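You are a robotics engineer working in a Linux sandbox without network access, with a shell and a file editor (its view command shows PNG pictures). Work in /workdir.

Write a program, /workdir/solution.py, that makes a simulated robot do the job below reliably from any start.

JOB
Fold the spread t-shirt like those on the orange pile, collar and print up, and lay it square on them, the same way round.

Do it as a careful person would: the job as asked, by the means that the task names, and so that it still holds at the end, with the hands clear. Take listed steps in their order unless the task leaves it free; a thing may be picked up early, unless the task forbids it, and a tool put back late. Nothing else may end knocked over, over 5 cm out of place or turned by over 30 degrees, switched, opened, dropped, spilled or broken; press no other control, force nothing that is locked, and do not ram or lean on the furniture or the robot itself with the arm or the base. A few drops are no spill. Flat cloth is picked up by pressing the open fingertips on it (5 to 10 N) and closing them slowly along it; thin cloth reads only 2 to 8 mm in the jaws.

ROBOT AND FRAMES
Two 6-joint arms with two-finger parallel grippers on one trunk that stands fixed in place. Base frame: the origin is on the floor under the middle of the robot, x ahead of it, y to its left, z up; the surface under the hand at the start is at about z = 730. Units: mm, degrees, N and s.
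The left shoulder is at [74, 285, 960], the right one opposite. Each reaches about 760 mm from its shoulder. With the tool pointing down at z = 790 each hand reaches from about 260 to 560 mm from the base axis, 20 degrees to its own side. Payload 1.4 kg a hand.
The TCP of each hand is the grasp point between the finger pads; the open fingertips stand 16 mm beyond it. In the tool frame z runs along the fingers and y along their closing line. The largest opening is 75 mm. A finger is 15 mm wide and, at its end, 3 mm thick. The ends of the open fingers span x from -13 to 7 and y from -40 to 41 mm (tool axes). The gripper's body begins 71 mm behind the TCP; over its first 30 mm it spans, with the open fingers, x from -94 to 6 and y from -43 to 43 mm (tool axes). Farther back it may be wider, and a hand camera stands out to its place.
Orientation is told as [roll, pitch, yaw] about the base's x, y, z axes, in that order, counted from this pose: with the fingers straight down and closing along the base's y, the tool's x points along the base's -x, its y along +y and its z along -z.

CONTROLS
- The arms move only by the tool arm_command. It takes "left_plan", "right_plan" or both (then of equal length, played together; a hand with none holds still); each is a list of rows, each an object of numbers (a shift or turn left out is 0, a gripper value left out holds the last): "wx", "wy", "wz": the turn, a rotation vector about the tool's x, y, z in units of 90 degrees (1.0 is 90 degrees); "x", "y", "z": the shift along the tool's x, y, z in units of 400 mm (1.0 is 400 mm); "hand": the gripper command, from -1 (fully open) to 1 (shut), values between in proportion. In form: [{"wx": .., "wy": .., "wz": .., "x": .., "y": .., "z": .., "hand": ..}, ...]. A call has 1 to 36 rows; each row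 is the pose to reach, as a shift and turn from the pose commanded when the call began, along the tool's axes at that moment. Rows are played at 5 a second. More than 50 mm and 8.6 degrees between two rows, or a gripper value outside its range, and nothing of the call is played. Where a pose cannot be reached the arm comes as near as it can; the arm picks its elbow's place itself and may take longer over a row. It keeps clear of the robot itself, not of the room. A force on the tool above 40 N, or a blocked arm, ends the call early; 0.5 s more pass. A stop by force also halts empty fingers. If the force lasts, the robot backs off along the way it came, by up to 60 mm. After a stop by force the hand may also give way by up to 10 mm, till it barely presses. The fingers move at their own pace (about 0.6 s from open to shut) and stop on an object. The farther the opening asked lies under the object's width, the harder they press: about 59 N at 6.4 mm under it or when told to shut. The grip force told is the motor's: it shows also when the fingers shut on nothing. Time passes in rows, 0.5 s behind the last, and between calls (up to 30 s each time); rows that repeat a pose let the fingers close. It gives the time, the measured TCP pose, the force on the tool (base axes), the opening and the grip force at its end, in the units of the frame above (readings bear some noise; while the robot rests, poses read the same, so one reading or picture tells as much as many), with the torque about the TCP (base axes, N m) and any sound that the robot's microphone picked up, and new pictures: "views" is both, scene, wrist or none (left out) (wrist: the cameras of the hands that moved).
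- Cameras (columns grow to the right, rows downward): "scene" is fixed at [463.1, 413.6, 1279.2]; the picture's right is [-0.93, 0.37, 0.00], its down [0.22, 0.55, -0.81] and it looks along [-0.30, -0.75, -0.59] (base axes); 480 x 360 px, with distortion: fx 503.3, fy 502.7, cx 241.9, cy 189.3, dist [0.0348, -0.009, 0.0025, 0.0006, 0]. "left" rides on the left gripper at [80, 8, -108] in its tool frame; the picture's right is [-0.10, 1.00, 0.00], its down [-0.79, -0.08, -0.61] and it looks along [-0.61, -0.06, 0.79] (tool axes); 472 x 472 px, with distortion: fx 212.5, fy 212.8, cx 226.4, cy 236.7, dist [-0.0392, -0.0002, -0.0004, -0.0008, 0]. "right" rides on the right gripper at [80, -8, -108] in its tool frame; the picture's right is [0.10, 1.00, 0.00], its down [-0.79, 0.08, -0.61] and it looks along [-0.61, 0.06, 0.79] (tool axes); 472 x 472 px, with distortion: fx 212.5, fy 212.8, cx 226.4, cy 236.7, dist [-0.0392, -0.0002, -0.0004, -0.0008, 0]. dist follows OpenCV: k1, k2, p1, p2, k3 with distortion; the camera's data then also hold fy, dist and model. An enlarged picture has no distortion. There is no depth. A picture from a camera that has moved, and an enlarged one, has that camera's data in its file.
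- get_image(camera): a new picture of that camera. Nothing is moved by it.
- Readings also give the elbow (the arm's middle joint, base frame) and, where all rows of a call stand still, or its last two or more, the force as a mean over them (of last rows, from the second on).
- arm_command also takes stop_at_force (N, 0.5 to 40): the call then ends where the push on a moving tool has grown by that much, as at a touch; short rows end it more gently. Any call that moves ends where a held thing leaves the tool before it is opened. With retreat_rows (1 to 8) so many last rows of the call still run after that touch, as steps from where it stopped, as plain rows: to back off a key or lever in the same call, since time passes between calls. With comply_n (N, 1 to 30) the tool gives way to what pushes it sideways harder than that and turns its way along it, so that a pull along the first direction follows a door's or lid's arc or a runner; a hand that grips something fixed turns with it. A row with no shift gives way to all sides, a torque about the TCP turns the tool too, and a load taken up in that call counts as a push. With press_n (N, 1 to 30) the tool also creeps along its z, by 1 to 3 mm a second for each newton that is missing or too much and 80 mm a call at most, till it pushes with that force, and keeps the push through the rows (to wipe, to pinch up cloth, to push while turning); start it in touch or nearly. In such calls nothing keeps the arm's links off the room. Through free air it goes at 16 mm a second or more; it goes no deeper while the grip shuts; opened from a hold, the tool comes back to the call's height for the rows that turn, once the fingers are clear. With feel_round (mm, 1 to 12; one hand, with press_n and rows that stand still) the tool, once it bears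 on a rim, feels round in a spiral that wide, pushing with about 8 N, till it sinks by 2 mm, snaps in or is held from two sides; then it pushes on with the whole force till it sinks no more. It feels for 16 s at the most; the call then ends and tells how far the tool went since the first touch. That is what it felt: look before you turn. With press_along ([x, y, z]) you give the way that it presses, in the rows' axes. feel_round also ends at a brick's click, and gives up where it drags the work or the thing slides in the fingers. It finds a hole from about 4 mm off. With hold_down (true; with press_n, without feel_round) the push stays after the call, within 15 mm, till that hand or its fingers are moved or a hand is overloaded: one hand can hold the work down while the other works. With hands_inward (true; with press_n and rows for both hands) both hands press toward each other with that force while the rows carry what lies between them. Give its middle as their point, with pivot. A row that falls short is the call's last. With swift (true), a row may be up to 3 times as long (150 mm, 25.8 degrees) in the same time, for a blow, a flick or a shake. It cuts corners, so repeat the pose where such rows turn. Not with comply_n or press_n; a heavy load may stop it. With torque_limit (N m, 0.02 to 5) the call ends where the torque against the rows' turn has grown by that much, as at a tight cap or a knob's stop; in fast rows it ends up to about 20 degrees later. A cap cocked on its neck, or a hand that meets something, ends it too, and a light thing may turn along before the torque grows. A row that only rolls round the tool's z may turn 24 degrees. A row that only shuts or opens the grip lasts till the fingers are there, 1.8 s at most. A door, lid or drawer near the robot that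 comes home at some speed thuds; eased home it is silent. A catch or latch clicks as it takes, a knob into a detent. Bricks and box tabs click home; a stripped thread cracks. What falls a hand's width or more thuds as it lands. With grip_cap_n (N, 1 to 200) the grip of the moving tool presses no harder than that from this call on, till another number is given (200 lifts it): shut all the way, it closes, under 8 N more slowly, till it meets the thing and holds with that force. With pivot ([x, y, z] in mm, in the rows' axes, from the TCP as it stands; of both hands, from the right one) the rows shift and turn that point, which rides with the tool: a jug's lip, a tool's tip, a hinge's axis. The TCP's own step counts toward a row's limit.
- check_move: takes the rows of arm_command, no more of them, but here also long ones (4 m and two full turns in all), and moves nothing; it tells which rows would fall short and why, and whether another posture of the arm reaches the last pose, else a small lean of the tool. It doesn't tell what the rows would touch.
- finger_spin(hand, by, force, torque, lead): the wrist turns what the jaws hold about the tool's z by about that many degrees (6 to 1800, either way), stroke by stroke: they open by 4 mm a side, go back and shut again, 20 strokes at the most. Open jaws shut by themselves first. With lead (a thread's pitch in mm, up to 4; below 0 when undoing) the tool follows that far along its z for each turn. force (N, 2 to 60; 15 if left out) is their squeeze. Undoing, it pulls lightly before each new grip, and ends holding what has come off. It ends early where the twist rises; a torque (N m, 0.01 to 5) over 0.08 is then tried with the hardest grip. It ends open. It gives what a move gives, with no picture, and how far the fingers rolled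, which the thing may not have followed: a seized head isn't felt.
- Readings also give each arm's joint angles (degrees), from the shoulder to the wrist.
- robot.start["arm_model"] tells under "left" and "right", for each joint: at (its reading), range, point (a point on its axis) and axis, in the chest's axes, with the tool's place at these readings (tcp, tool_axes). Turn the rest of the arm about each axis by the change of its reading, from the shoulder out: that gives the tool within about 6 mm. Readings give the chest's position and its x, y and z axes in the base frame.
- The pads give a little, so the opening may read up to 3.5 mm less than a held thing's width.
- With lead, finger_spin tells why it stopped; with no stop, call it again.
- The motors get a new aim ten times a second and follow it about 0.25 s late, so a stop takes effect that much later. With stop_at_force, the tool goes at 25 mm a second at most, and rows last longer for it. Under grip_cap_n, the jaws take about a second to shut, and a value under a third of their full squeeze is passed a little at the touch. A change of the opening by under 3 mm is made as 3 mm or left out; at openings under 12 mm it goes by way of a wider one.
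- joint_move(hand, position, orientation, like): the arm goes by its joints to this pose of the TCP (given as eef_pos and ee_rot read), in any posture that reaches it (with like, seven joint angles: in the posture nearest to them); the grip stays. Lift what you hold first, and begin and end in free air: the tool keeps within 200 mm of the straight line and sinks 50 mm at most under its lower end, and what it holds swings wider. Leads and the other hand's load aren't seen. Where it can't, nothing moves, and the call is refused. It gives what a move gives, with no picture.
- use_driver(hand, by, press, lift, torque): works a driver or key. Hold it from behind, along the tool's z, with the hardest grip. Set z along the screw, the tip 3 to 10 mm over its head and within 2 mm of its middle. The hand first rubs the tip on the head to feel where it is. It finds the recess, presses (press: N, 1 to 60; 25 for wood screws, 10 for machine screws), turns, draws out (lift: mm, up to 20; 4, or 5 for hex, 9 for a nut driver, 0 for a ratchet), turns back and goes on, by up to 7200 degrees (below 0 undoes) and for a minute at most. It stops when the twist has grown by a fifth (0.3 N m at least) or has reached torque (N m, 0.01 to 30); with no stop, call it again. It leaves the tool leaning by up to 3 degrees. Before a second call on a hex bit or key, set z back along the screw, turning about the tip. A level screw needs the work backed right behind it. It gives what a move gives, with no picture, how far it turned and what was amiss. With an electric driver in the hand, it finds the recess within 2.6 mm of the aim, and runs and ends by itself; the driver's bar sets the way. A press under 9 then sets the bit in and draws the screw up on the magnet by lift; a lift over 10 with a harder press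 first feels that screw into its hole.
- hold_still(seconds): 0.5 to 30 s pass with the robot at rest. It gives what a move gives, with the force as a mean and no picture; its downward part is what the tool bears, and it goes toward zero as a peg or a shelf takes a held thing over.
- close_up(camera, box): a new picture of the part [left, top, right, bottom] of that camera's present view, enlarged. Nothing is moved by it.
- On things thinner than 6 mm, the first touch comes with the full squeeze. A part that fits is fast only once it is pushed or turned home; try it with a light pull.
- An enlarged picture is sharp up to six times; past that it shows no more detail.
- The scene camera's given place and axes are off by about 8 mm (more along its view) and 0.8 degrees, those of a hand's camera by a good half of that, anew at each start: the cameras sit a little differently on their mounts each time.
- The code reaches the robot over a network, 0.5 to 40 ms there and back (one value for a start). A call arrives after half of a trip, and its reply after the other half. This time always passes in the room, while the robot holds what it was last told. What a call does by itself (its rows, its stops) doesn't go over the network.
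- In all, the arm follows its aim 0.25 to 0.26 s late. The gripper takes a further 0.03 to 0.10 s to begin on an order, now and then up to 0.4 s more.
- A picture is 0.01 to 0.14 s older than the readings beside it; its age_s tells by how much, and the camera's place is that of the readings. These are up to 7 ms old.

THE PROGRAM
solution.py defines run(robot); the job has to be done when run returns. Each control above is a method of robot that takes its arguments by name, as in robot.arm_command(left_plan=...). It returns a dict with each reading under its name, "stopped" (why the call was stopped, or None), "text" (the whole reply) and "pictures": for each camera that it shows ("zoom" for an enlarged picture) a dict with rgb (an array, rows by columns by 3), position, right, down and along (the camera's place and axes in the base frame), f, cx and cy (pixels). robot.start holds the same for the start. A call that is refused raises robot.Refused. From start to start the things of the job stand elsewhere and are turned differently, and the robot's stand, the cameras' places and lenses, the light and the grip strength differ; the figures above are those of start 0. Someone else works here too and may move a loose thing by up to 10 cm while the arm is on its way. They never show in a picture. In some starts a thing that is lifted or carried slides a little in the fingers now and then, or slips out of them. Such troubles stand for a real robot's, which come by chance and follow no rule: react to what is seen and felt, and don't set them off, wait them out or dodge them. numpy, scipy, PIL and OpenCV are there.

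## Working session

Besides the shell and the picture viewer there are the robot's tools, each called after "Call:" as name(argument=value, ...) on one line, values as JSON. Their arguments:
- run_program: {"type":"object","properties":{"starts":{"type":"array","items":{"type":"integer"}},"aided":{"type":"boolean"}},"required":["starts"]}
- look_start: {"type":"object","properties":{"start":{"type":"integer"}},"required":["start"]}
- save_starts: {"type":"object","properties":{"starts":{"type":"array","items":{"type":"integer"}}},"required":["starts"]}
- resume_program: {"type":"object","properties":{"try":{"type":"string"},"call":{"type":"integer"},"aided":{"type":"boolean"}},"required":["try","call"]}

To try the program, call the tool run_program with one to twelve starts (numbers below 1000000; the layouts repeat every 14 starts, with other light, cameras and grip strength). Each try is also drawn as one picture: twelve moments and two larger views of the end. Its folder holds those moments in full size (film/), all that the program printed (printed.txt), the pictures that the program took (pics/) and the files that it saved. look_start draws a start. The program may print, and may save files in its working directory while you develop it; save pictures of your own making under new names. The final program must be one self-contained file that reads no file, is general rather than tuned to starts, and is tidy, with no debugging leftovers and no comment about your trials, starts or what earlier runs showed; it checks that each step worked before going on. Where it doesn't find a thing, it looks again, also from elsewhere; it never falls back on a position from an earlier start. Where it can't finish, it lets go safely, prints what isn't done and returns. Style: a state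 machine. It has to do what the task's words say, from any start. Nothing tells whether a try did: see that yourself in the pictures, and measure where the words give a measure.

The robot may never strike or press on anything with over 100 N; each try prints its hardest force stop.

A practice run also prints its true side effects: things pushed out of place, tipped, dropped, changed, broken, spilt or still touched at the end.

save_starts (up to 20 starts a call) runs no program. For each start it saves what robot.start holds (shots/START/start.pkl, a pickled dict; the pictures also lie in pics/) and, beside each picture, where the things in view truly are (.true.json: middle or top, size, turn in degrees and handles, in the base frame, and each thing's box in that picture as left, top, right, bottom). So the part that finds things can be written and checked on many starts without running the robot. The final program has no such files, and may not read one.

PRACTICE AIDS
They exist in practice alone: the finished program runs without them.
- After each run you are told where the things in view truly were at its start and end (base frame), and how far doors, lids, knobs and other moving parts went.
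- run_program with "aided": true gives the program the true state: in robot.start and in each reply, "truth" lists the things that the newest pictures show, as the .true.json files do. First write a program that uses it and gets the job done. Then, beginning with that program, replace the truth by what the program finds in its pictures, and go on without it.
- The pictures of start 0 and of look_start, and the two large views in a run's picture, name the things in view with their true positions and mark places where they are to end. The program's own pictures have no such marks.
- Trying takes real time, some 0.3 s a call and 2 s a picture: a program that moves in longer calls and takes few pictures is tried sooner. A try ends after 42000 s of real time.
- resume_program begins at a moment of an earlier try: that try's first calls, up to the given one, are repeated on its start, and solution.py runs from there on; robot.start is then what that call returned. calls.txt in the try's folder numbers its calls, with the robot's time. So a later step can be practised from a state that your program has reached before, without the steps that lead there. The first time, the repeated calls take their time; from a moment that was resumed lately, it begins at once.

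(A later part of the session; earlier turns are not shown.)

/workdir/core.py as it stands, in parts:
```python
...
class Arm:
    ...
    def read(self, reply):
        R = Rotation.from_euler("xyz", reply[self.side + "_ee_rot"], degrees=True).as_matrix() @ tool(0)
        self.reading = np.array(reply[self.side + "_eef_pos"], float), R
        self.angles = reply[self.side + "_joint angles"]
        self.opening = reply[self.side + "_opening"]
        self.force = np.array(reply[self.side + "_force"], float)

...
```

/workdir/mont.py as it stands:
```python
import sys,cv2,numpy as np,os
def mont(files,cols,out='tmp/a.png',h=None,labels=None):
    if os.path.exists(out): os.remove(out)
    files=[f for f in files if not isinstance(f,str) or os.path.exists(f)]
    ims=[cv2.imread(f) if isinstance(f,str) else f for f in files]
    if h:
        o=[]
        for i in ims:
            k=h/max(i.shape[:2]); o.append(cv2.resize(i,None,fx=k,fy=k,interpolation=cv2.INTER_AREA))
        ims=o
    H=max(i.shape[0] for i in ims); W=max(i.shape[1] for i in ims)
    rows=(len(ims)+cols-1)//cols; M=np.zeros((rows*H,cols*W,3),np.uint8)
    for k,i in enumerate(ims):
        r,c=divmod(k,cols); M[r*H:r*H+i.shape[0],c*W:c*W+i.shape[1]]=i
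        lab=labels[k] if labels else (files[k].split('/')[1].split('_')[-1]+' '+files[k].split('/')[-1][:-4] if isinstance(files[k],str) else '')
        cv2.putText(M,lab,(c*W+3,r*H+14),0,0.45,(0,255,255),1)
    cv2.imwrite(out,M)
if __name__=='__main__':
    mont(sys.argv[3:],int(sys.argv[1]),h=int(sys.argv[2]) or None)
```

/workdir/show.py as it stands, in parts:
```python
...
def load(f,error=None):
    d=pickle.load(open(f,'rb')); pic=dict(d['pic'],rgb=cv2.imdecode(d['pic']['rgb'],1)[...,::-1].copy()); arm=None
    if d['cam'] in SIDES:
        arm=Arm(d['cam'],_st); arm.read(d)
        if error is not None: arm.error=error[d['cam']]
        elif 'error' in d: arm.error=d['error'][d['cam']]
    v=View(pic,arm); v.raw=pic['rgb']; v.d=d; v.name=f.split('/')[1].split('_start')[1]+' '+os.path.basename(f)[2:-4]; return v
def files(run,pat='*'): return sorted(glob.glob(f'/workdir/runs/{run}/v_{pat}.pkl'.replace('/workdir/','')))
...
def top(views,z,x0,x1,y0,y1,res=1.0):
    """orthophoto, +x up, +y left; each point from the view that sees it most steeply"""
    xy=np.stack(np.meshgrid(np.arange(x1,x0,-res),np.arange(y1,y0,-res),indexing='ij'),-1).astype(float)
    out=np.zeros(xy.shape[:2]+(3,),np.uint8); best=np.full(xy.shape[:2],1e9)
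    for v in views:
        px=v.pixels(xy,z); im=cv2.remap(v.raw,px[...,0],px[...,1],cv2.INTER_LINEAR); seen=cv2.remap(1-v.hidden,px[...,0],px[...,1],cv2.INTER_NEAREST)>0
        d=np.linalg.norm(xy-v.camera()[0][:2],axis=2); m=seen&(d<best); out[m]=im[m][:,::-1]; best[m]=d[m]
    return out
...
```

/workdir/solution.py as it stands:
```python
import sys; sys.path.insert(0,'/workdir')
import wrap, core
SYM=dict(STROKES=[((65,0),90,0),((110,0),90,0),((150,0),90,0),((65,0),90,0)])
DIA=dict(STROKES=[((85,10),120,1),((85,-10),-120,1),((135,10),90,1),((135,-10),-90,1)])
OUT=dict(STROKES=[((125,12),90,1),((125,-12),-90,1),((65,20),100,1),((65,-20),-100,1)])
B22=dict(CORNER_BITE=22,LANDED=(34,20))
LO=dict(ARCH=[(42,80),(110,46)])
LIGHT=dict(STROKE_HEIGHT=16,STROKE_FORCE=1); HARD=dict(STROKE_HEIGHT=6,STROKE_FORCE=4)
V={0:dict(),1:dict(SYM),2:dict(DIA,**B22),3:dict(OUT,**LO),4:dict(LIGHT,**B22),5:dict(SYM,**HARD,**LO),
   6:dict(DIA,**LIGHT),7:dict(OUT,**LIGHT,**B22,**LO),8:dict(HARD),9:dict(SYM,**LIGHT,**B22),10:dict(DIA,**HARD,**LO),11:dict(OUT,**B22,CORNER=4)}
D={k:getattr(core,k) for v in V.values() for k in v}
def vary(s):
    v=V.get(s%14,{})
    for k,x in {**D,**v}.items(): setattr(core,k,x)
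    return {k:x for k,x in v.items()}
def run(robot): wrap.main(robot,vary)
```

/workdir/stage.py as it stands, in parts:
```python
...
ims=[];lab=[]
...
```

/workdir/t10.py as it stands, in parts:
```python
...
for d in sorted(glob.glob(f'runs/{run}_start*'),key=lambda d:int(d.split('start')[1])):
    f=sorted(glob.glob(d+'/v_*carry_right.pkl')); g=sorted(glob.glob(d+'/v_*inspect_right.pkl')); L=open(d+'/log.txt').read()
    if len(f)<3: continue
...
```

Call:
run_program(starts=[0,1,2,3,4,5,6,7,8,9,10,11], aided=true)

```text
start 0: the program ran to its end; ended at 209 s after 195 calls; force stops 0; side effects: none; picture: runs/017_start0/film.png
truly, at the start (base frame, mm): orange t-shirt middle [420.0, -46.0, 732.0], its own corners (two of the hem, then the upper outer ends) [[610.0, -215.0, 732.0], [639.0, 84.0, 733.0], [342.0, 193.0, 733.0], [297.0, -265.0, 733.0]], the middle of its top edge [241.0, -28.0, 732.0], 100% lying open; folded orange t-shirt middle [312.0, -521.0, 781.0], turned -90.0 degrees; folded orange t-shirt middle [318.0, -523.0, 760.0], turned -89.0 degrees; folded orange t-shirt middle [312.0, -518.0, 740.0], turned -91.0 degrees
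truly, at the end (base frame, mm): orange t-shirt middle [303.0, -511.0, 802.0], its own corners (two of the hem, then the upper outer ends) [[412.0, -495.0, 799.0], [406.0, -571.0, 794.0], [334.0, -506.0, 797.0], [314.0, -454.0, 800.0]], the middle of its top edge [369.0, -515.0, 797.0], 31% lying open; folded orange t-shirt middle [303.0, -513.0, 781.0], turned -95.0 degrees; folded orange t-shirt middle [309.0, -516.0, 760.0], turned -93.0 degrees; folded orange t-shirt middle [303.0, -510.0, 740.0], turned -96.0 degrees
halve: stopped in row 5 (left hand): the held thing left the tool; the commanded pose is now the measured one
end None t=209 real=3482

start 1: the program ran to its end; ended at 184 s after 164 calls; force stops 0; side effects: none; picture: runs/017_start1/film.png
truly, at the start (base frame, mm): orange t-shirt middle [494.0, 42.0, 732.0], its own corners (two of the hem, then the upper outer ends) [[702.0, -105.0, 732.0], [697.0, 196.0, 732.0], [389.0, 270.0, 733.0], [397.0, -190.0, 733.0]], the middle of its top edge [314.0, 39.0, 732.0], 100% lying open; folded orange t-shirt middle [412.0, -371.0, 781.0], turned -90.0 degrees; folded orange t-shirt middle [418.0, -373.0, 760.0], turned -89.0 degrees; folded orange t-shirt middle [412.0, -368.0, 740.0], turned -91.0 degrees
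truly, at the end (base frame, mm): orange t-shirt middle [405.0, -359.0, 802.0], its own corners (two of the hem, then the upper outer ends) [[497.0, -325.0, 801.0], [496.0, -396.0, 799.0], [443.0, -315.0, 805.0], [413.0, -347.0, 796.0]], the middle of its top edge [484.0, -356.0, 817.0], 28% lying open; folded orange t-shirt middle [411.0, -369.0, 781.0], turned -90.0 degrees; folded orange t-shirt middle [418.0, -370.0, 760.0], turned -89.0 degrees; folded orange t-shirt middle [412.0, -365.0, 740.0], turned -91.0 degrees
end None t=184 real=3392

start 2: the program ran to its end; ended at 197 s after 169 calls; force stops 0; side effects: none; picture: runs/017_start2/film.png
truly, at the start (base frame, mm): orange t-shirt middle [397.0, 90.0, 732.0], its own corners (two of the hem, then the upper outer ends) [[622.0, -29.0, 732.0], [578.0, 269.0, 732.0], [264.0, 303.0, 733.0], [331.0, -152.0, 733.0]], the middle of its top edge [219.0, 64.0, 732.0], 100% lying open; folded orange t-shirt middle [312.0, -321.0, 781.0], turned -90.0 degrees; folded orange t-shirt middle [318.0, -323.0, 760.0], turned -89.0 degrees; folded orange t-shirt middle [312.0, -318.0, 740.0], turned -91.0 degrees
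truly, at the end (base frame, mm): orange t-shirt middle [303.0, -344.0, 801.0], its own corners (two of the hem, then the upper outer ends) [[417.0, -304.0, 796.0], [428.0, -374.0, 794.0], [295.0, -290.0, 804.0], [285.0, -331.0, 796.0]], the middle of its top edge [376.0, -342.0, 801.0], 30% lying open; folded orange t-shirt middle [313.0, -343.0, 781.0], turned -88.0 degrees; folded orange t-shirt middle [321.0, -342.0, 760.0], turned -87.0 degrees; folded orange t-shirt middle [315.0, -339.0, 740.0], turned -90.0 degrees
end None t=196 real=3669

start 3: the program ran to its end; ended at 183 s after 165 calls; force stops 0; side effects: none; picture: runs/017_start3/film.png
truly, at the start (base frame, mm): orange t-shirt middle [526.0, 87.0, 732.0], its own corners (two of the hem, then the upper outer ends) [[709.0, -90.0, 732.0], [750.0, 209.0, 732.0], [458.0, 329.0, 733.0], [395.0, -127.0, 733.0]], the middle of its top edge [348.0, 112.0, 732.0], 100% lying open; folded orange t-shirt middle [412.0, -321.0, 781.0], turned -90.0 degrees; folded orange t-shirt middle [418.0, -323.0, 760.0], turned -89.0 degrees; folded orange t-shirt middle [412.0, -318.0, 740.0], turned -91.0 degrees
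truly, at the end (base frame, mm): orange t-shirt middle [408.0, -309.0, 801.0], its own corners (two of the hem, then the upper outer ends) [[494.0, -264.0, 800.0], [486.0, -359.0, 798.0], [457.0, -302.0, 796.0], [395.0, -283.0, 805.0]], the middle of its top edge [507.0, -309.0, 794.0], 32% lying open; folded orange t-shirt middle [409.0, -326.0, 781.0], turned -89.0 degrees; folded orange t-shirt middle [416.0, -326.0, 760.0], turned -88.0 degrees; folded orange t-shirt middle [410.0, -322.0, 740.0], turned -90.0 degrees
end None t=183 real=3251

start 4: the program ran to its end; ended at 212 s after 194 calls; force stops 0; side effects: none; picture: runs/017_start4/film.png
truly, at the start (base frame, mm): orange t-shirt middle [416.0, -57.0, 732.0], its own corners (two of the hem, then the upper outer ends) [[636.0, -185.0, 732.0], [604.0, 115.0, 733.0], [291.0, 162.0, 733.0], [340.0, -296.0, 733.0]], the middle of its top edge [237.0, -76.0, 732.0], 100% lying open; folded orange t-shirt middle [312.0, -471.0, 781.0], turned -90.0 degrees; folded orange t-shirt middle [318.0, -473.0, 760.0], turned -89.0 degrees; folded orange t-shirt middle [312.0, -468.0, 740.0], turned -91.0 degrees
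truly, at the end (base frame, mm): orange t-shirt middle [295.0, -445.0, 803.0], its own corners (two of the hem, then the upper outer ends) [[399.0, -424.0, 806.0], [390.0, -482.0, 798.0], [319.0, -425.0, 799.0], [259.0, -379.0, 803.0]], the middle of its top edge [373.0, -441.0, 813.0], 31% lying open; folded orange t-shirt middle [308.0, -439.0, 781.0], turned -92.0 degrees; folded orange t-shirt middle [308.0, -436.0, 740.0], turned -94.0 degrees
halve: the fingers did not catch the cloth
recover: stopped in row 4 (left hand): the held thing left the tool; the commanded pose is now the measured one
end None t=212 real=3483

start 5: the program ran to its end; ended at 195 s after 168 calls; force stops 0; side effects: none; picture: runs/017_start5/film.png
truly, at the start (base frame, mm): orange t-shirt middle [509.0, 101.0, 732.0], its own corners (two of the hem, then the upper outer ends) [[728.0, -29.0, 732.0], [699.0, 271.0, 732.0], [386.0, 321.0, 733.0], [431.0, -138.0, 733.0]], the middle of its top edge [330.0, 84.0, 732.0], 100% lying open; folded orange t-shirt middle [412.0, -371.0, 781.0], turned -90.0 degrees; folded orange t-shirt middle [418.0, -373.0, 760.0], turned -89.0 degrees; folded orange t-shirt middle [412.0, -368.0, 740.0], turned -91.0 degrees
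truly, at the end (base frame, mm): orange t-shirt middle [403.0, -378.0, 803.0], its own corners (two of the hem, then the upper outer ends) [[498.0, -367.0, 807.0], [483.0, -408.0, 805.0], [413.0, -389.0, 796.0], [379.0, -349.0, 800.0]], the middle of its top edge [492.0, -392.0, 805.0], 30% lying open; folded orange t-shirt middle [395.0, -378.0, 781.0], turned -91.0 degrees; folded orange t-shirt middle [418.0, -381.0, 760.0], turned -91.0 degrees; folded orange t-shirt middle [412.0, -375.0, 740.0], turned -93.0 degrees
end None t=195 real=3534

start 6: the program ran to its end; ended at 198 s after 178 calls; force stops 0; side effects: none; picture: runs/017_start6/film.png
truly, at the start (base frame, mm): orange t-shirt middle [501.0, 123.0, 732.0], its own corners (two of the hem, then the upper outer ends) [[678.0, -60.0, 732.0], [729.0, 237.0, 732.0], [440.0, 366.0, 733.0], [363.0, -87.0, 733.0]], the middle of its top edge [324.0, 153.0, 732.0], 100% lying open; folded orange t-shirt middle [412.0, -321.0, 781.0], turned -90.0 degrees; folded orange t-shirt middle [418.0, -323.0, 760.0], turned -89.0 degrees; folded orange t-shirt middle [412.0, -318.0, 740.0], turned -91.0 degrees
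truly, at the end (base frame, mm): orange t-shirt middle [401.0, -311.0, 802.0], its own corners (two of the hem, then the upper outer ends) [[504.0, -275.0, 807.0], [510.0, -329.0, 804.0], [397.0, -265.0, 807.0], [398.0, -285.0, 800.0]], the middle of its top edge [480.0, -289.0, 809.0], 29% lying open; folded orange t-shirt middle [412.0, -321.0, 781.0], turned -90.0 degrees; folded orange t-shirt middle [418.0, -323.0, 760.0], turned -89.0 degrees; folded orange t-shirt middle [412.0, -318.0, 740.0], turned -91.0 degrees
end None t=198 real=3335

start 7: the program ran to its end; ended at 192 s after 164 calls; force stops 0; side effects: none; picture: runs/017_start7/film.png
truly, at the start (base frame, mm): orange t-shirt middle [429.0, 78.0, 732.0], its own corners (two of the hem, then the upper outer ends) [[627.0, -81.0, 732.0], [641.0, 219.0, 732.0], [338.0, 312.0, 733.0], [318.0, -148.0, 733.0]], the middle of its top edge [249.0, 86.0, 732.0], 100% lying open; folded orange t-shirt middle [312.0, -371.0, 781.0], turned -90.0 degrees; folded orange t-shirt middle [318.0, -373.0, 760.0], turned -89.0 degrees; folded orange t-shirt middle [312.0, -368.0, 740.0], turned -91.0 degrees
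truly, at the end (base frame, mm): orange t-shirt middle [292.0, -341.0, 800.0], its own corners (two of the hem, then the upper outer ends) [[411.0, -325.0, 804.0], [409.0, -411.0, 801.0], [282.0, -286.0, 815.0], [259.0, -284.0, 801.0]], the middle of its top edge [364.0, -317.0, 805.0], 33% lying open; folded orange t-shirt middle [312.0, -371.0, 781.0], turned -90.0 degrees; folded orange t-shirt middle [318.0, -373.0, 760.0], turned -89.0 degrees; folded orange t-shirt middle [312.0, -368.0, 740.0], turned -91.0 degrees
end None t=192 real=3275

start 8: the program ran to its end; ended at 202 s after 185 calls; force stops 0; side effects: none; picture: runs/017_start8/film.png
truly, at the start (base frame, mm): orange t-shirt middle [467.0, -4.0, 732.0], its own corners (two of the hem, then the upper outer ends) [[635.0, -195.0, 732.0], [700.0, 99.0, 732.0], [418.0, 242.0, 733.0], [319.0, -207.0, 733.0]], the middle of its top edge [291.0, 35.0, 732.0], 100% lying open; folded orange t-shirt middle [362.0, -421.0, 781.0], turned -90.0 degrees; folded orange t-shirt middle [368.0, -423.0, 760.0], turned -89.0 degrees; folded orange t-shirt middle [362.0, -418.0, 740.0], turned -91.0 degrees
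truly, at the end (base frame, mm): orange t-shirt middle [352.0, -408.0, 802.0], its own corners (two of the hem, then the upper outer ends) [[440.0, -403.0, 796.0], [434.0, -454.0, 792.0], [414.0, -408.0, 799.0], [316.0, -350.0, 800.0]], the middle of its top edge [440.0, -420.0, 792.0], 30% lying open; folded orange t-shirt middle [332.0, -410.0, 781.0], turned -97.0 degrees; folded orange t-shirt middle [354.0, -414.0, 760.0], turned -97.0 degrees; folded orange t-shirt middle [348.0, -408.0, 740.0], turned -99.0 degrees
end None t=202 real=3421

start 9: the program ran to its end; ended at 209 s after 165 calls; force stops 0; side effects: none; picture: runs/017_start9/film.png
truly, at the start (base frame, mm): orange t-shirt middle [432.0, -45.0, 732.0], its own corners (two of the hem, then the upper outer ends) [[616.0, -221.0, 732.0], [655.0, 78.0, 733.0], [362.0, 197.0, 733.0], [302.0, -260.0, 733.0]], the middle of its top edge [254.0, -21.0, 732.0], 100% lying open; folded orange t-shirt middle [312.0, -471.0, 781.0], turned -90.0 degrees; folded orange t-shirt middle [318.0, -473.0, 760.0], turned -89.0 degrees; folded orange t-shirt middle [312.0, -468.0, 740.0], turned -91.0 degrees
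truly, at the end (base frame, mm): orange t-shirt middle [302.0, -468.0, 802.0], its own corners (two of the hem, then the upper outer ends) [[417.0, -451.0, 800.0], [421.0, -510.0, 796.0], [311.0, -442.0, 800.0], [287.0, -396.0, 806.0]], the middle of its top edge [372.0, -489.0, 797.0], 30% lying open
end None t=209 real=3662

start 10: the program ran to its end; ended at 191 s after 168 calls; force stops 0; side effects: none; picture: runs/017_start10/film.png
truly, at the start (base frame, mm): orange t-shirt middle [481.0, -89.0, 732.0], its own corners (two of the hem, then the upper outer ends) [[695.0, -227.0, 732.0], [677.0, 73.0, 732.0], [366.0, 134.0, 733.0], [394.0, -325.0, 733.0]], the middle of its top edge [301.0, -100.0, 732.0], 100% lying open; folded orange t-shirt middle [362.0, -521.0, 781.0], turned -90.0 degrees; folded orange t-shirt middle [368.0, -523.0, 760.0], turned -89.0 degrees; folded orange t-shirt middle [362.0, -518.0, 740.0], turned -91.0 degrees
truly, at the end (base frame, mm): orange t-shirt middle [370.0, -518.0, 801.0], its own corners (two of the hem, then the upper outer ends) [[449.0, -499.0, 806.0], [443.0, -551.0, 797.0], [423.0, -504.0, 805.0], [394.0, -505.0, 798.0]], the middle of its top edge [465.0, -528.0, 789.0], 31% lying open; folded orange t-shirt middle [348.0, -509.0, 781.0], turned -99.0 degrees; folded orange t-shirt middle [368.0, -515.0, 760.0], turned -97.0 degrees; folded orange t-shirt middle [362.0, -508.0, 740.0], turned -100.0 degrees
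end None t=190 real=3442

start 11: the program ran to its end; ended at 199 s after 176 calls; force stops 0; side effects: none; picture: runs/017_start11/film.png
truly, at the start (base frame, mm): orange t-shirt middle [479.0, 93.0, 732.0], its own corners (two of the hem, then the upper outer ends) [[618.0, -120.0, 732.0], [723.0, 162.0, 732.0], [464.0, 344.0, 733.0], [303.0, -88.0, 733.0]], the middle of its top edge [310.0, 156.0, 732.0], 100% lying open; folded orange t-shirt middle [362.0, -371.0, 781.0], turned -90.0 degrees; folded orange t-shirt middle [369.0, -373.0, 760.0], turned -89.0 degrees; folded orange t-shirt middle [363.0, -368.0, 740.0], turned -91.0 degrees
truly, at the end (base frame, mm): orange t-shirt middle [349.0, -374.0, 802.0], its own corners (two of the hem, then the upper outer ends) [[465.0, -361.0, 802.0], [446.0, -435.0, 803.0], [378.0, -343.0, 804.0], [333.0, -333.0, 801.0]], the middle of its top edge [424.0, -384.0, 797.0], 32% lying open; folded orange t-shirt middle [358.0, -381.0, 781.0], turned -101.0 degrees; folded orange t-shirt middle [362.0, -384.0, 760.0], turned -100.0 degrees; folded orange t-shirt middle [356.0, -378.0, 740.0], turned -102.0 degrees
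end None t=199 real=3316
```

```bash
cd /workdir
cat > t13.py <<'E'
# pile views before / during / after smoothing
from show import *
run=sys.argv[1]; ims=[];lab=[]; res=float(sys.argv[2])
for s in sys.argv[3:] or range(12):
    fs=files(f'{run}_start{s}','*smooth_right')+files(f'{run}_start{s}','*inspect_right')
    if not fs: continue
    T=[t for t in pickle.load(open(files(f'{run}_start{s}','*carry_right')[0],'rb')).get('truth',[]) if 'size' in t]
    for f in (fs[0],fs[-2]):
        v=load(f); pc=np.array(T[0]['centre'][:2])
        im=top([v],808,pc[0]-140,pc[0]+140,pc[1]-135,pc[1]+135,res)
        c=pc; cv2.rectangle(im,(int((pc[1]+135-c[1]-90)/res),int((pc[0]+140-c[0]-99.5)/res)),(int((pc[1]+135-c[1]+90)/res),int((pc[0]+140-c[0]+99.5)/res)),(255,255,0))
        ims.append(im); lab.append(str(s))
mont(ims,6,labels=lab)
E
python t13.py 017 1.25; python stage.py 017 carry 1.2; cp tmp/a.png tmp/b.png; python t13.py 017 1.25; sed -i 's/\*inspect_right.pkl/*[sn][ms][op][oe][tc][ht]_right.pkl/' t10.py; python - <<'E'
s=open('/workdir/t10.py').read()
s=s.replace("g=sorted(glob.glob(d+'/v_*[sn][ms][op][oe][tc][ht]_right.pkl'))","g=sorted(glob.glob(d+'/v_*smooth_right.pkl')+glob.glob(d+'/v_*inspect_right.pkl'))")
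open('/workdir/t10.py','w').write(s)
E
python t10.py 017; grep -h -E "> (hem|grips)" runs/017_start{0,1,2,3,4,5,6,7,8,9,10,11}/log.txt | cut -c1-110 | paste - - 
```

```text
 0 B ang +0 w 170/162 len 169/178 neck 150,-22 hem 167,-17 bite  18, +4 | E ang -1 w 167/164 len 180/183 neck 137,-15 hem 181, -8 fold +26, +2 top 844 pile-1
 1 B ang +6 w 172/167 len 162/175 neck  90, -6 hem 166, -7 bite  18, +2 | E ang +4 w 164/170 len 172/185 neck 168,-14 hem 175, -9 fold +10, +0 top 830 pile+0
 2 B ang +8 w 168/172 len 176/192 neck 158,-12 hem 182,-14 bite  20, +3 | E ang +5 w 160/167 len 188/202 neck 148,-10 hem 193,-16 fold +13, -2 top 835 pile-1
 3 B ang +5 w 169/164 len 159/162 neck  94, +1 hem 156, +0 bite  19, +1 | E ang -3 w 158/170 len 168/171 neck 181, -2 hem 165, +3 fold +18, +6 top 836 pile+0
 4 B ang -5 w 170/174 len 180/180 neck 170, -6 hem 175, +2 bite  20, +2 | E ang -7 w 155/122 len 189/187 neck 152, -0 hem 174,+10 fold +16, +3 top 832 pile+0
 5 B ang+10 w 166/156 len 160/171 neck 100, -3 hem 155, +2 bite  18, +2 | E ang -6 w 170/141 len 176/173 neck 165,+11 hem 162,+12 fold +16, +6 top 833 pile-17
 6 B ang +6 w 166/156 len 174/180 neck 166,+14 hem 170, +3 bite  19, +4 | E ang +8 w 170/160 len 184/192 neck 156, +2 hem 182, -6 fold +13, -3 top 828 pile+0
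 7 B ang -5 w 170/165 len 182/183 neck 156, +1 hem 181,-12 bite  18, +2 | E ang +3 w 156/162 len 191/204 neck 145,+10 hem 196,-20 fold  +8, -6 top 834 pile+0
 8 B ang +1 w 167/157 len 165/163 neck 175, +9 hem 155, +1 bite  18, +2 | E ang +0 w 166/157 len 170/161 neck 159, +8 hem 160, +6 fold +30, -4 top 838 pile-17
 9 B ang -2 w 171/162 len 181/183 neck 157,-17 hem 178,-13 bite  17, +3 | E ang -1 w 164/164 len 198/200 neck 151, -9 hem 198, -4 fold  +9, -2 top 833 pile+0
10 B ang-10 w 174/146 len 155/160 neck  84, +4 hem 144, +7 bite  17, +2 | E ang +3 w 161/180 len 171/160 neck 180, -8 hem 160, +6 fold +18,-12 top 827 pile-15
11 B ang -4 w 169/158 len 167/185 neck 154,-21 hem 174,-11 bite  19, +2 | E ang +3 w 157/160 len 185/197 neck 148,-13 hem 188, -5 fold +10, -6 top 835 pile+0
  > grips [50.3 58.4] [ 49.7 -49.9] [-0.   0.8]	  > grips [56.4 57.4] [ 51.9 -44. ] [-1.2 -1.2]
  > hem [520.6  95.8  90.1] [12.2 -4.2  0.3] [1.] 91	  > grips [48.1 66. ] [ 45. -53.] [-0.1  0.7]
  > hem [494.7 100.   88.8] [ 6.4 -0.  -1.2] [1.] 96	  > grips [40.5 55.9] [ 37.  -54.4] [ 0.3 -2.8]
  > hem [483.6 109.1  94.7] [-8.   9.1  2.1] [0.9] 95	  > grips [45.9 60.1] [ 44.9 -55. ] [2.7 2. ]
  > hem [501.8  99.7  91. ] [14.7 -0.3 -0.1] [1.] 87	  > grips [51.  70.3] [ 46.1 -38.8] [-1.1  1.2]
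  > hem [490.9 105.3  88. ] [ 5.1  5.3 -1. ] [1.] 94	  > grips [48.8 62.9] [ 45.9 -60.8] [-3.  -1.7]
  > hem [477.4  87.7  96.5] [-22.6 -12.3   3.6] [1.] 101	  > grips [45.4 49.1] [ 44.4 -58. ] [-0.9 -2.1]
  > hem [515.5  93.7  93.2] [ 6.  -6.3 -0.5] [1.] 89	  > grips [44.5 67.7] [ 43.2 -55. ] [-1.3 -2.7]
  > hem [495.6 107.7  87. ] [-0.4  7.7 -2.9] [0.9] 95	  > grips [47.8 65. ] [ 42.8 -54.6] [ 0.3 -1. ]
  > hem [520.2 100.7  85.7] [23.3  0.7 -2.1] [1.] 78	  > grips [48.4 69.1] [ 41.4 -54.5] [-2.3 -1.3]
  > hem [508.8 110.9  88. ] [15.5 10.9 -0.3] [0.9] 92	  > grips [48.1 68.8] [ 46.4 -57.7] [-4.5 -0.9]
  > hem [524.8  96.   78.9] [34.4 -4.  -6. ] [0.9] 67	  > grips [53.3 70.7] [ 39.8 -55.9] [-2.6 -2.3]
  > hem [513.  102.7  84.2] [16.2  2.7 -4. ] [1.] 90	
```

View /workdir/tmp/a.png

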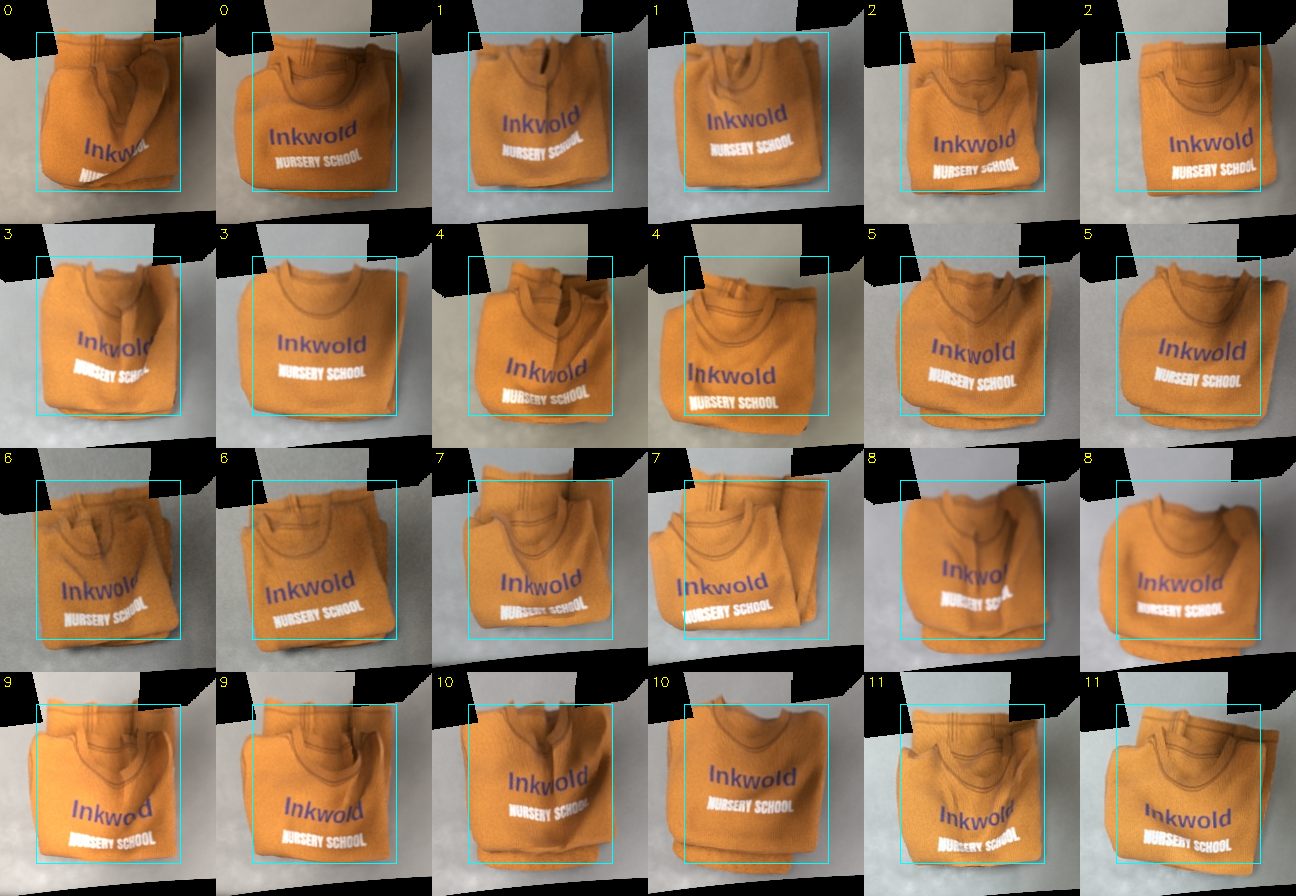

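View /workdir/tmp/b.png

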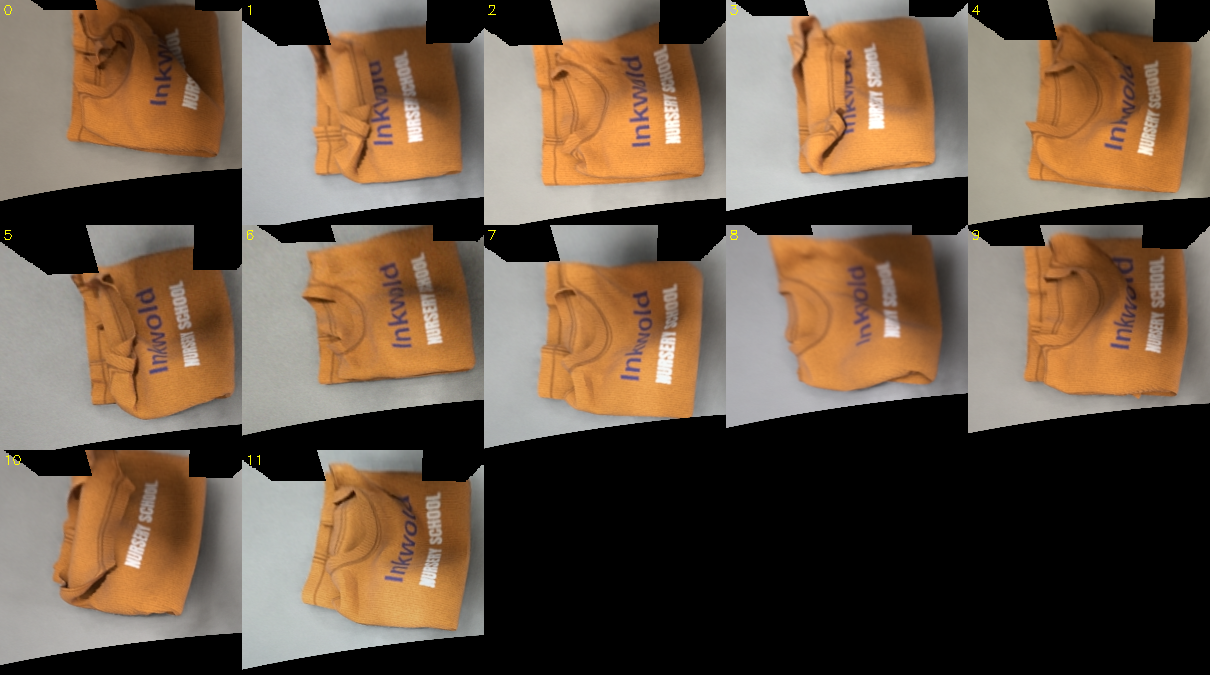

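```bash
cd /workdir; ls; wc -l p*.py wrap.py solution.py
```

```text
__pycache__
build.sh
cal.py
cal2.py
cal3.py
core.py
dev.py
kin.py
mock.py
mont.py
p1_head.py
p2_arm.py
p3_vision.py
p4_motion.py
p5_job.py
per.py
pics
runs
shots
show.py
solution.py
stage.py
start0
t1.py
t10.py
t11.py
t12.py
t13.py
t2.py
t3.py
t4.py
t5.py
t6.py
t7.py
t8.py
t9.py
tmp
vis.py
wrap.py
   85 p1_head.py
  161 p2_arm.py
  264 p3_vision.py
  104 p4_motion.py
  546 p5_job.py
   60 per.py
   61 wrap.py
   16 solution.py
 1297 total
```

```bash
cd /workdir; cat p1_head.py p2_arm.py
```

```text
"""Fold a spread t-shirt and lay it on the pile of folded ones.

The shirt lies print up.  The steps, each checked in the hand cameras' pictures:

  survey   find the shirt and the pile; calibrate both arms on the shirt's outline
  shift    slide the shirt under a fingertip until both hands can reach one fold line
  flip     lift it by that line and lay it down crosswise, print down, that side folded in
  side     fold the other side in
  halve    fold the hem up to the shoulders
  carry    lift it by that fold and lay it on the pile, print up
  inspect  compare it with the pile, and set it right if need be

Units are mm and degrees.  On the shirt, u runs from the collar to the hem and v across.
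"""
from collections import namedtuple

import cv2
import numpy as np
from scipy.spatial.transform import Rotation

SIDES = ("left", "right")
UP = np.array([0.0, 0.0, 1.0])
TABLE = 730.0
CLOTH = TABLE + 3.0

# Half of the garment's pattern as (u, v), from the back of the neck round to the hem.
PATTERN = np.array([(15, 0), (10.6, 32.6), (0, 50.2), (11, 61.3), (48.7, 151), (89.3, 224),
                    (103.7, 238), (184.7, 187), (165.8, 149), (400, 148)])
LENGTH, HALF_BODY = PATTERN[-1]


class Trouble(Exception):
    """A step cannot be carried out."""


# ---------------------------------------------------------------- geometry

def unit(v):
    return v / np.linalg.norm(v)


def cross(a, b):
    return np.array([a[1] * b[2] - a[2] * b[1], a[2] * b[0] - a[0] * b[2], a[0] * b[1] - a[1] * b[0]])


def wrap(degrees):
    return (degrees + 180.0) % 360.0 - 180.0


def heading(degrees):
    return np.array([np.cos(np.radians(degrees)), np.sin(np.radians(degrees))])


def bearing(v):
    return np.degrees(np.arctan2(v[1], v[0]))


def turn(vector):
    """Rotation matrix of a rotation vector in degrees."""
    return cv2.Rodrigues(np.radians(np.asarray(vector, float)))[0]


def turn_of(matrix):
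    return Rotation.from_matrix(matrix).as_rotvec(degrees=True)


def tool(yaw, tilt=0.0, roll=0.0):
    """Tool axes: fingers down, rolled about the finger's width, tilted about the closing line, yawed."""
    return turn([0, 0, yaw]) @ turn([0, -tilt, 0]) @ turn([roll, 0, 0]) @ np.diag([-1.0, 1.0, -1.0])


def at(xy, z):
    return np.array([xy[0], xy[1], z], float)


def place(pose, uv):
    """Base-frame xy of points given in the frame (x, y, direction of u)."""
    c, s = heading(pose[2])
    return np.asarray(uv, float) @ np.array([[c, s], [-s, c]]) + pose[:2]


def local(pose, xy):
    c, s = heading(pose[2])
    return (np.asarray(xy, float) - pose[:2]) @ np.array([[c, -s], [s, c]])


# ---------------------------------------------------------------- arms

JOINTS = [0, 1, 3, 4, 5, 6]
FINGERTIP = np.array([-3.0, 0.0, 16.0])
CAMERA = np.array([85.0, 0.0, -112.0])
SIGHT = unit(np.array([-0.2, 0.0, 1.0]))  # the middle of what a hand camera sees past the fingers
SHELF = np.array([(-500, -440, 0), (150, 440, 850)], float)  # the robot's own stand
FOOT_RADIUS, FOOT_TOP = 45.0, 960.0
FRICTION_LAG = np.array([0.3, 1.1, 0.8, 0.9, 0.75, 0.9])  # degrees by which each joint trails its command
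COMPLIANCE = np.array([0.65, 0.65, 0.65, 1.7, 3.0, 3.0])  # degrees by which each joint yields to 1 N m
HAND_BALLS = np.array([(0, 0, 0, 12), (-12, 0, -40, 25), (-45, 0, -85, 50), (-45, 45, -70, 38), (-45, -45, -70, 38),
                       (-44, 0, -125, 35), (10, 0, -124, 10), (45, 0, -118, 10), (*CAMERA, 24)], float)


class Arm:
    """One arm: closed-form kinematics, its calibration, and the pose it was last told."""

    def __init__(self, side, start):
        self.side = side
        model = start["arm_model"][side]
        chest, axes = np.array(start["chest position"]), np.array(start["chest axes"]).T
        points = np.array(model["point"])[JOINTS] @ axes.T + chest
        lines = np.array(model["axis"])[JOINTS] @ axes.T
        tcp, R = axes @ model["tcp"] + chest, axes @ np.array(model["tool_axes"]).T
        wrist = points[5] + lines[5] * ((points[4] - points[5]) @ lines[5])
        self.base = points[0]
        self.shoulder = np.linalg.norm((points[1] - points[0])[:2]), points[1][2]
        self.links = [np.linalg.norm(b - a) for a, b in zip(points[1:4], (points[2], points[3], wrist))]
        self.wrist = R.T @ (wrist - tcp)
        angles, _, own = self.posture(tcp, R)
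        sign = np.sign((own * lines).sum(1))
        ends = sign[:, None] * (np.array(model["range"])[JOINTS] - np.array(model["at"])[JOINTS, None])
        self.limits = np.sort(ends, axis=1) + angles[:, None]
        self.error = np.zeros(12)  # six joint offsets, then the camera mount's turn and shift
        self.lag = np.zeros(6)
        self.read(start)
        self.told = self.goal = self.reading

    def posture(self, p, R):
        """Joint angles, points and axes for a tool pose; out of reach, the arm is straight."""
        upper, fore, neck = self.links
        wrist, z = p + R @ self.wrist, R[:, 2]
        out = unit(at(wrist - self.base, 0))
        across = cross(UP, out)
        drop = unit(z - across * (z @ across))
        shoulder = at(self.base + out * self.shoulder[0], self.shoulder[1])
        end = wrist - neck * drop
        span = np.linalg.norm(end - shoulder)
        bend = np.arccos(np.clip((span ** 2 - upper ** 2 - fore ** 2) / (2 * upper * fore), -1, 1))
        first = (np.arctan2((end - shoulder) @ out, (end - shoulder)[2])
                 - np.arctan2(fore * np.sin(bend), upper + fore * np.cos(bend)))
        elbow = shoulder + upper * (np.sin(first) * out + np.cos(first) * UP)
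        swing = cross(across, drop)
        angles = wrap(np.degrees([np.arctan2(out[1], out[0]), first, bend,
                                  np.arctan2(drop @ out, drop[2]) - first - bend,
                                  np.arctan2(cross(drop, z) @ swing, drop @ z),
                                  np.arctan2(cross(swing, R[:, 0]) @ z, swing @ R[:, 0])]))
        return (angles, np.array([self.base, shoulder, elbow, end, wrist, wrist]),
                np.array([UP, across, across, across, swing, z]))

    def clears(self, p, R):
        """True if the pose keeps the hand off the robot's stand and off the foot of its own arm."""
        centres = p + HAND_BALLS[:, :3] @ R.T
        stand = np.linalg.norm(centres - np.clip(centres, *SHELF), axis=1)
        foot = np.linalg.norm(centres - np.clip(centres, at(self.base, 0), at(self.base, FOOT_TOP)), axis=1) - FOOT_RADIUS
        return bool(np.all(np.minimum(stand, foot) > HAND_BALLS[:, 3] + 10))

    def reaches(self, p, R):
        """True if the pose is clear and leaves room at every joint."""
        angles = self.posture(p, R)[0]
        return bool(self.clears(p, R) and angles[2] > 30 and np.all(angles > self.limits[:, 0] + 7)
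                    and np.all(angles < self.limits[:, 1] - 7))

    def leanings(self, p, R):
        axis = cross(unit(at(p - self.base, 0)), UP)
        return (turn(axis * lean) @ R for lean in sorted(range(-40, 70, 2), key=abs))

    def touching(self, tip, yaw, most=46, roll=0.0, least=-30):
        """The most upright pose with the fingertips at tip and room above it, or None."""
        for tilt in sorted(range(least, most + 1, 2), key=abs):
            R = tool(yaw, 0, roll) @ turn([0, -tilt, 0])
            p = tip - R @ FINGERTIP + UP * 10 * abs(R[2, 0])
            if all(self.reaches(p + UP * lift, R) for lift in (-25, 0, 60)):
                return p, R
        return None

    def holding(self, tip, R):
        """The pose with the fingertips at tip, leaned from R in the arm's plane no more than it takes."""
        for leaned in self.leanings(tip, R):
            if self.reaches(tip - leaned @ FINGERTIP, leaned):
                return tip - leaned @ FINGERTIP, leaned
        raise Trouble(f"the {self.side} hand cannot reach {np.round(tip)}")

    def viewing(self, point, yaw, distance):
        """A pose from which the hand's camera has the point in plain view."""
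        for R in self.leanings(point, tool(yaw)):
            p = point - R @ (SIGHT * distance + CAMERA)
            if self.reaches(p, R):
                return p, R
        raise Trouble(f"the {self.side} camera cannot be brought over {np.round(point)}")

    def balls(self, p, R):
        """Centres and radii of balls that cover the arm."""
        _, (_, shoulder, elbow, end, wrist, _), axes = self.posture(p, R)
        chain = np.vstack([np.linspace(shoulder, elbow, 5), np.linspace(elbow, end, 7), wrist, wrist + 40 * axes[4]])
        return (np.vstack([chain, p + HAND_BALLS[:, :3] @ R.T]),
                np.r_[[42] * 5, [35] * 6, 45, 40, 40, HAND_BALLS[:, 3]])

    def twists(self, p, R, point):
        """6 x 6: the turn (degrees) of the tool and the shift of a point on it, per degree of each joint."""
        _, points, axes = self.posture(p, R)
        return np.vstack([axes.T, np.radians(np.cross(axes, point - points)).T])

    def nudged(self, p, R, joints):
        step = self.twists(p, R, p) @ joints
        return p + step[3:], turn(step[:3]) @ R

    def read(self, reply):
        R = Rotation.from_euler("xyz", reply[self.side + "_ee_rot"], degrees=True).as_matrix() @ tool(0)
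        self.reading = np.array(reply[self.side + "_eef_pos"], float), R
        self.angles = reply[self.side + "_joint angles"]
        self.opening = reply[self.side + "_opening"]
        self.force = np.array(reply[self.side + "_force"], float)

    @property
    def pose(self):
        """Where the tool truly is."""
        return self.nudged(*self.reading, self.error[:6])

    @property
    def tip(self):
        p, R = self.pose
        return p + R @ FINGERTIP

    def aims(self, poses):
        """What to command for these true poses, allowing for the joints' offsets and friction."""
        before, result = self.posture(*self.pose)[0], []
        for p, R in poses:
            angles = self.posture(p, R)[0]
            self.lag = np.clip(self.lag + wrap(angles - before), -FRICTION_LAG, FRICTION_LAG)
            result.append(self.nudged(p, R, self.lag - self.error[:6]))
            before = angles
        return result

    def bearing_down(self, pose, force):
        """The command that, instead of this one, pushes the fingertips straight down with this much more force."""
        lever = np.degrees(self.twists(*self.reading, self.reading[0] + self.reading[1] @ FINGERTIP)[5]) / 1000
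        return self.nudged(*pose, -COMPLIANCE * lever * force)

    def row(self, p, R):
        shift = self.told[1].T @ (p - self.told[0]) / 400
        spin = turn_of(self.told[1].T @ R) / 90
        return {key: float(value) for key, value in zip(("x", "y", "z", "wx", "wy", "wz"), (*shift, *spin))}


def gap(arms, poses):
    """The least distance between the two arms in these poses."""
    (a, ra), (b, rb) = (arms[side].balls(*poses[side]) for side in SIDES)
    return (np.linalg.norm(a[:, None] - b, axis=2) - ra[:, None] - rb).min()
```

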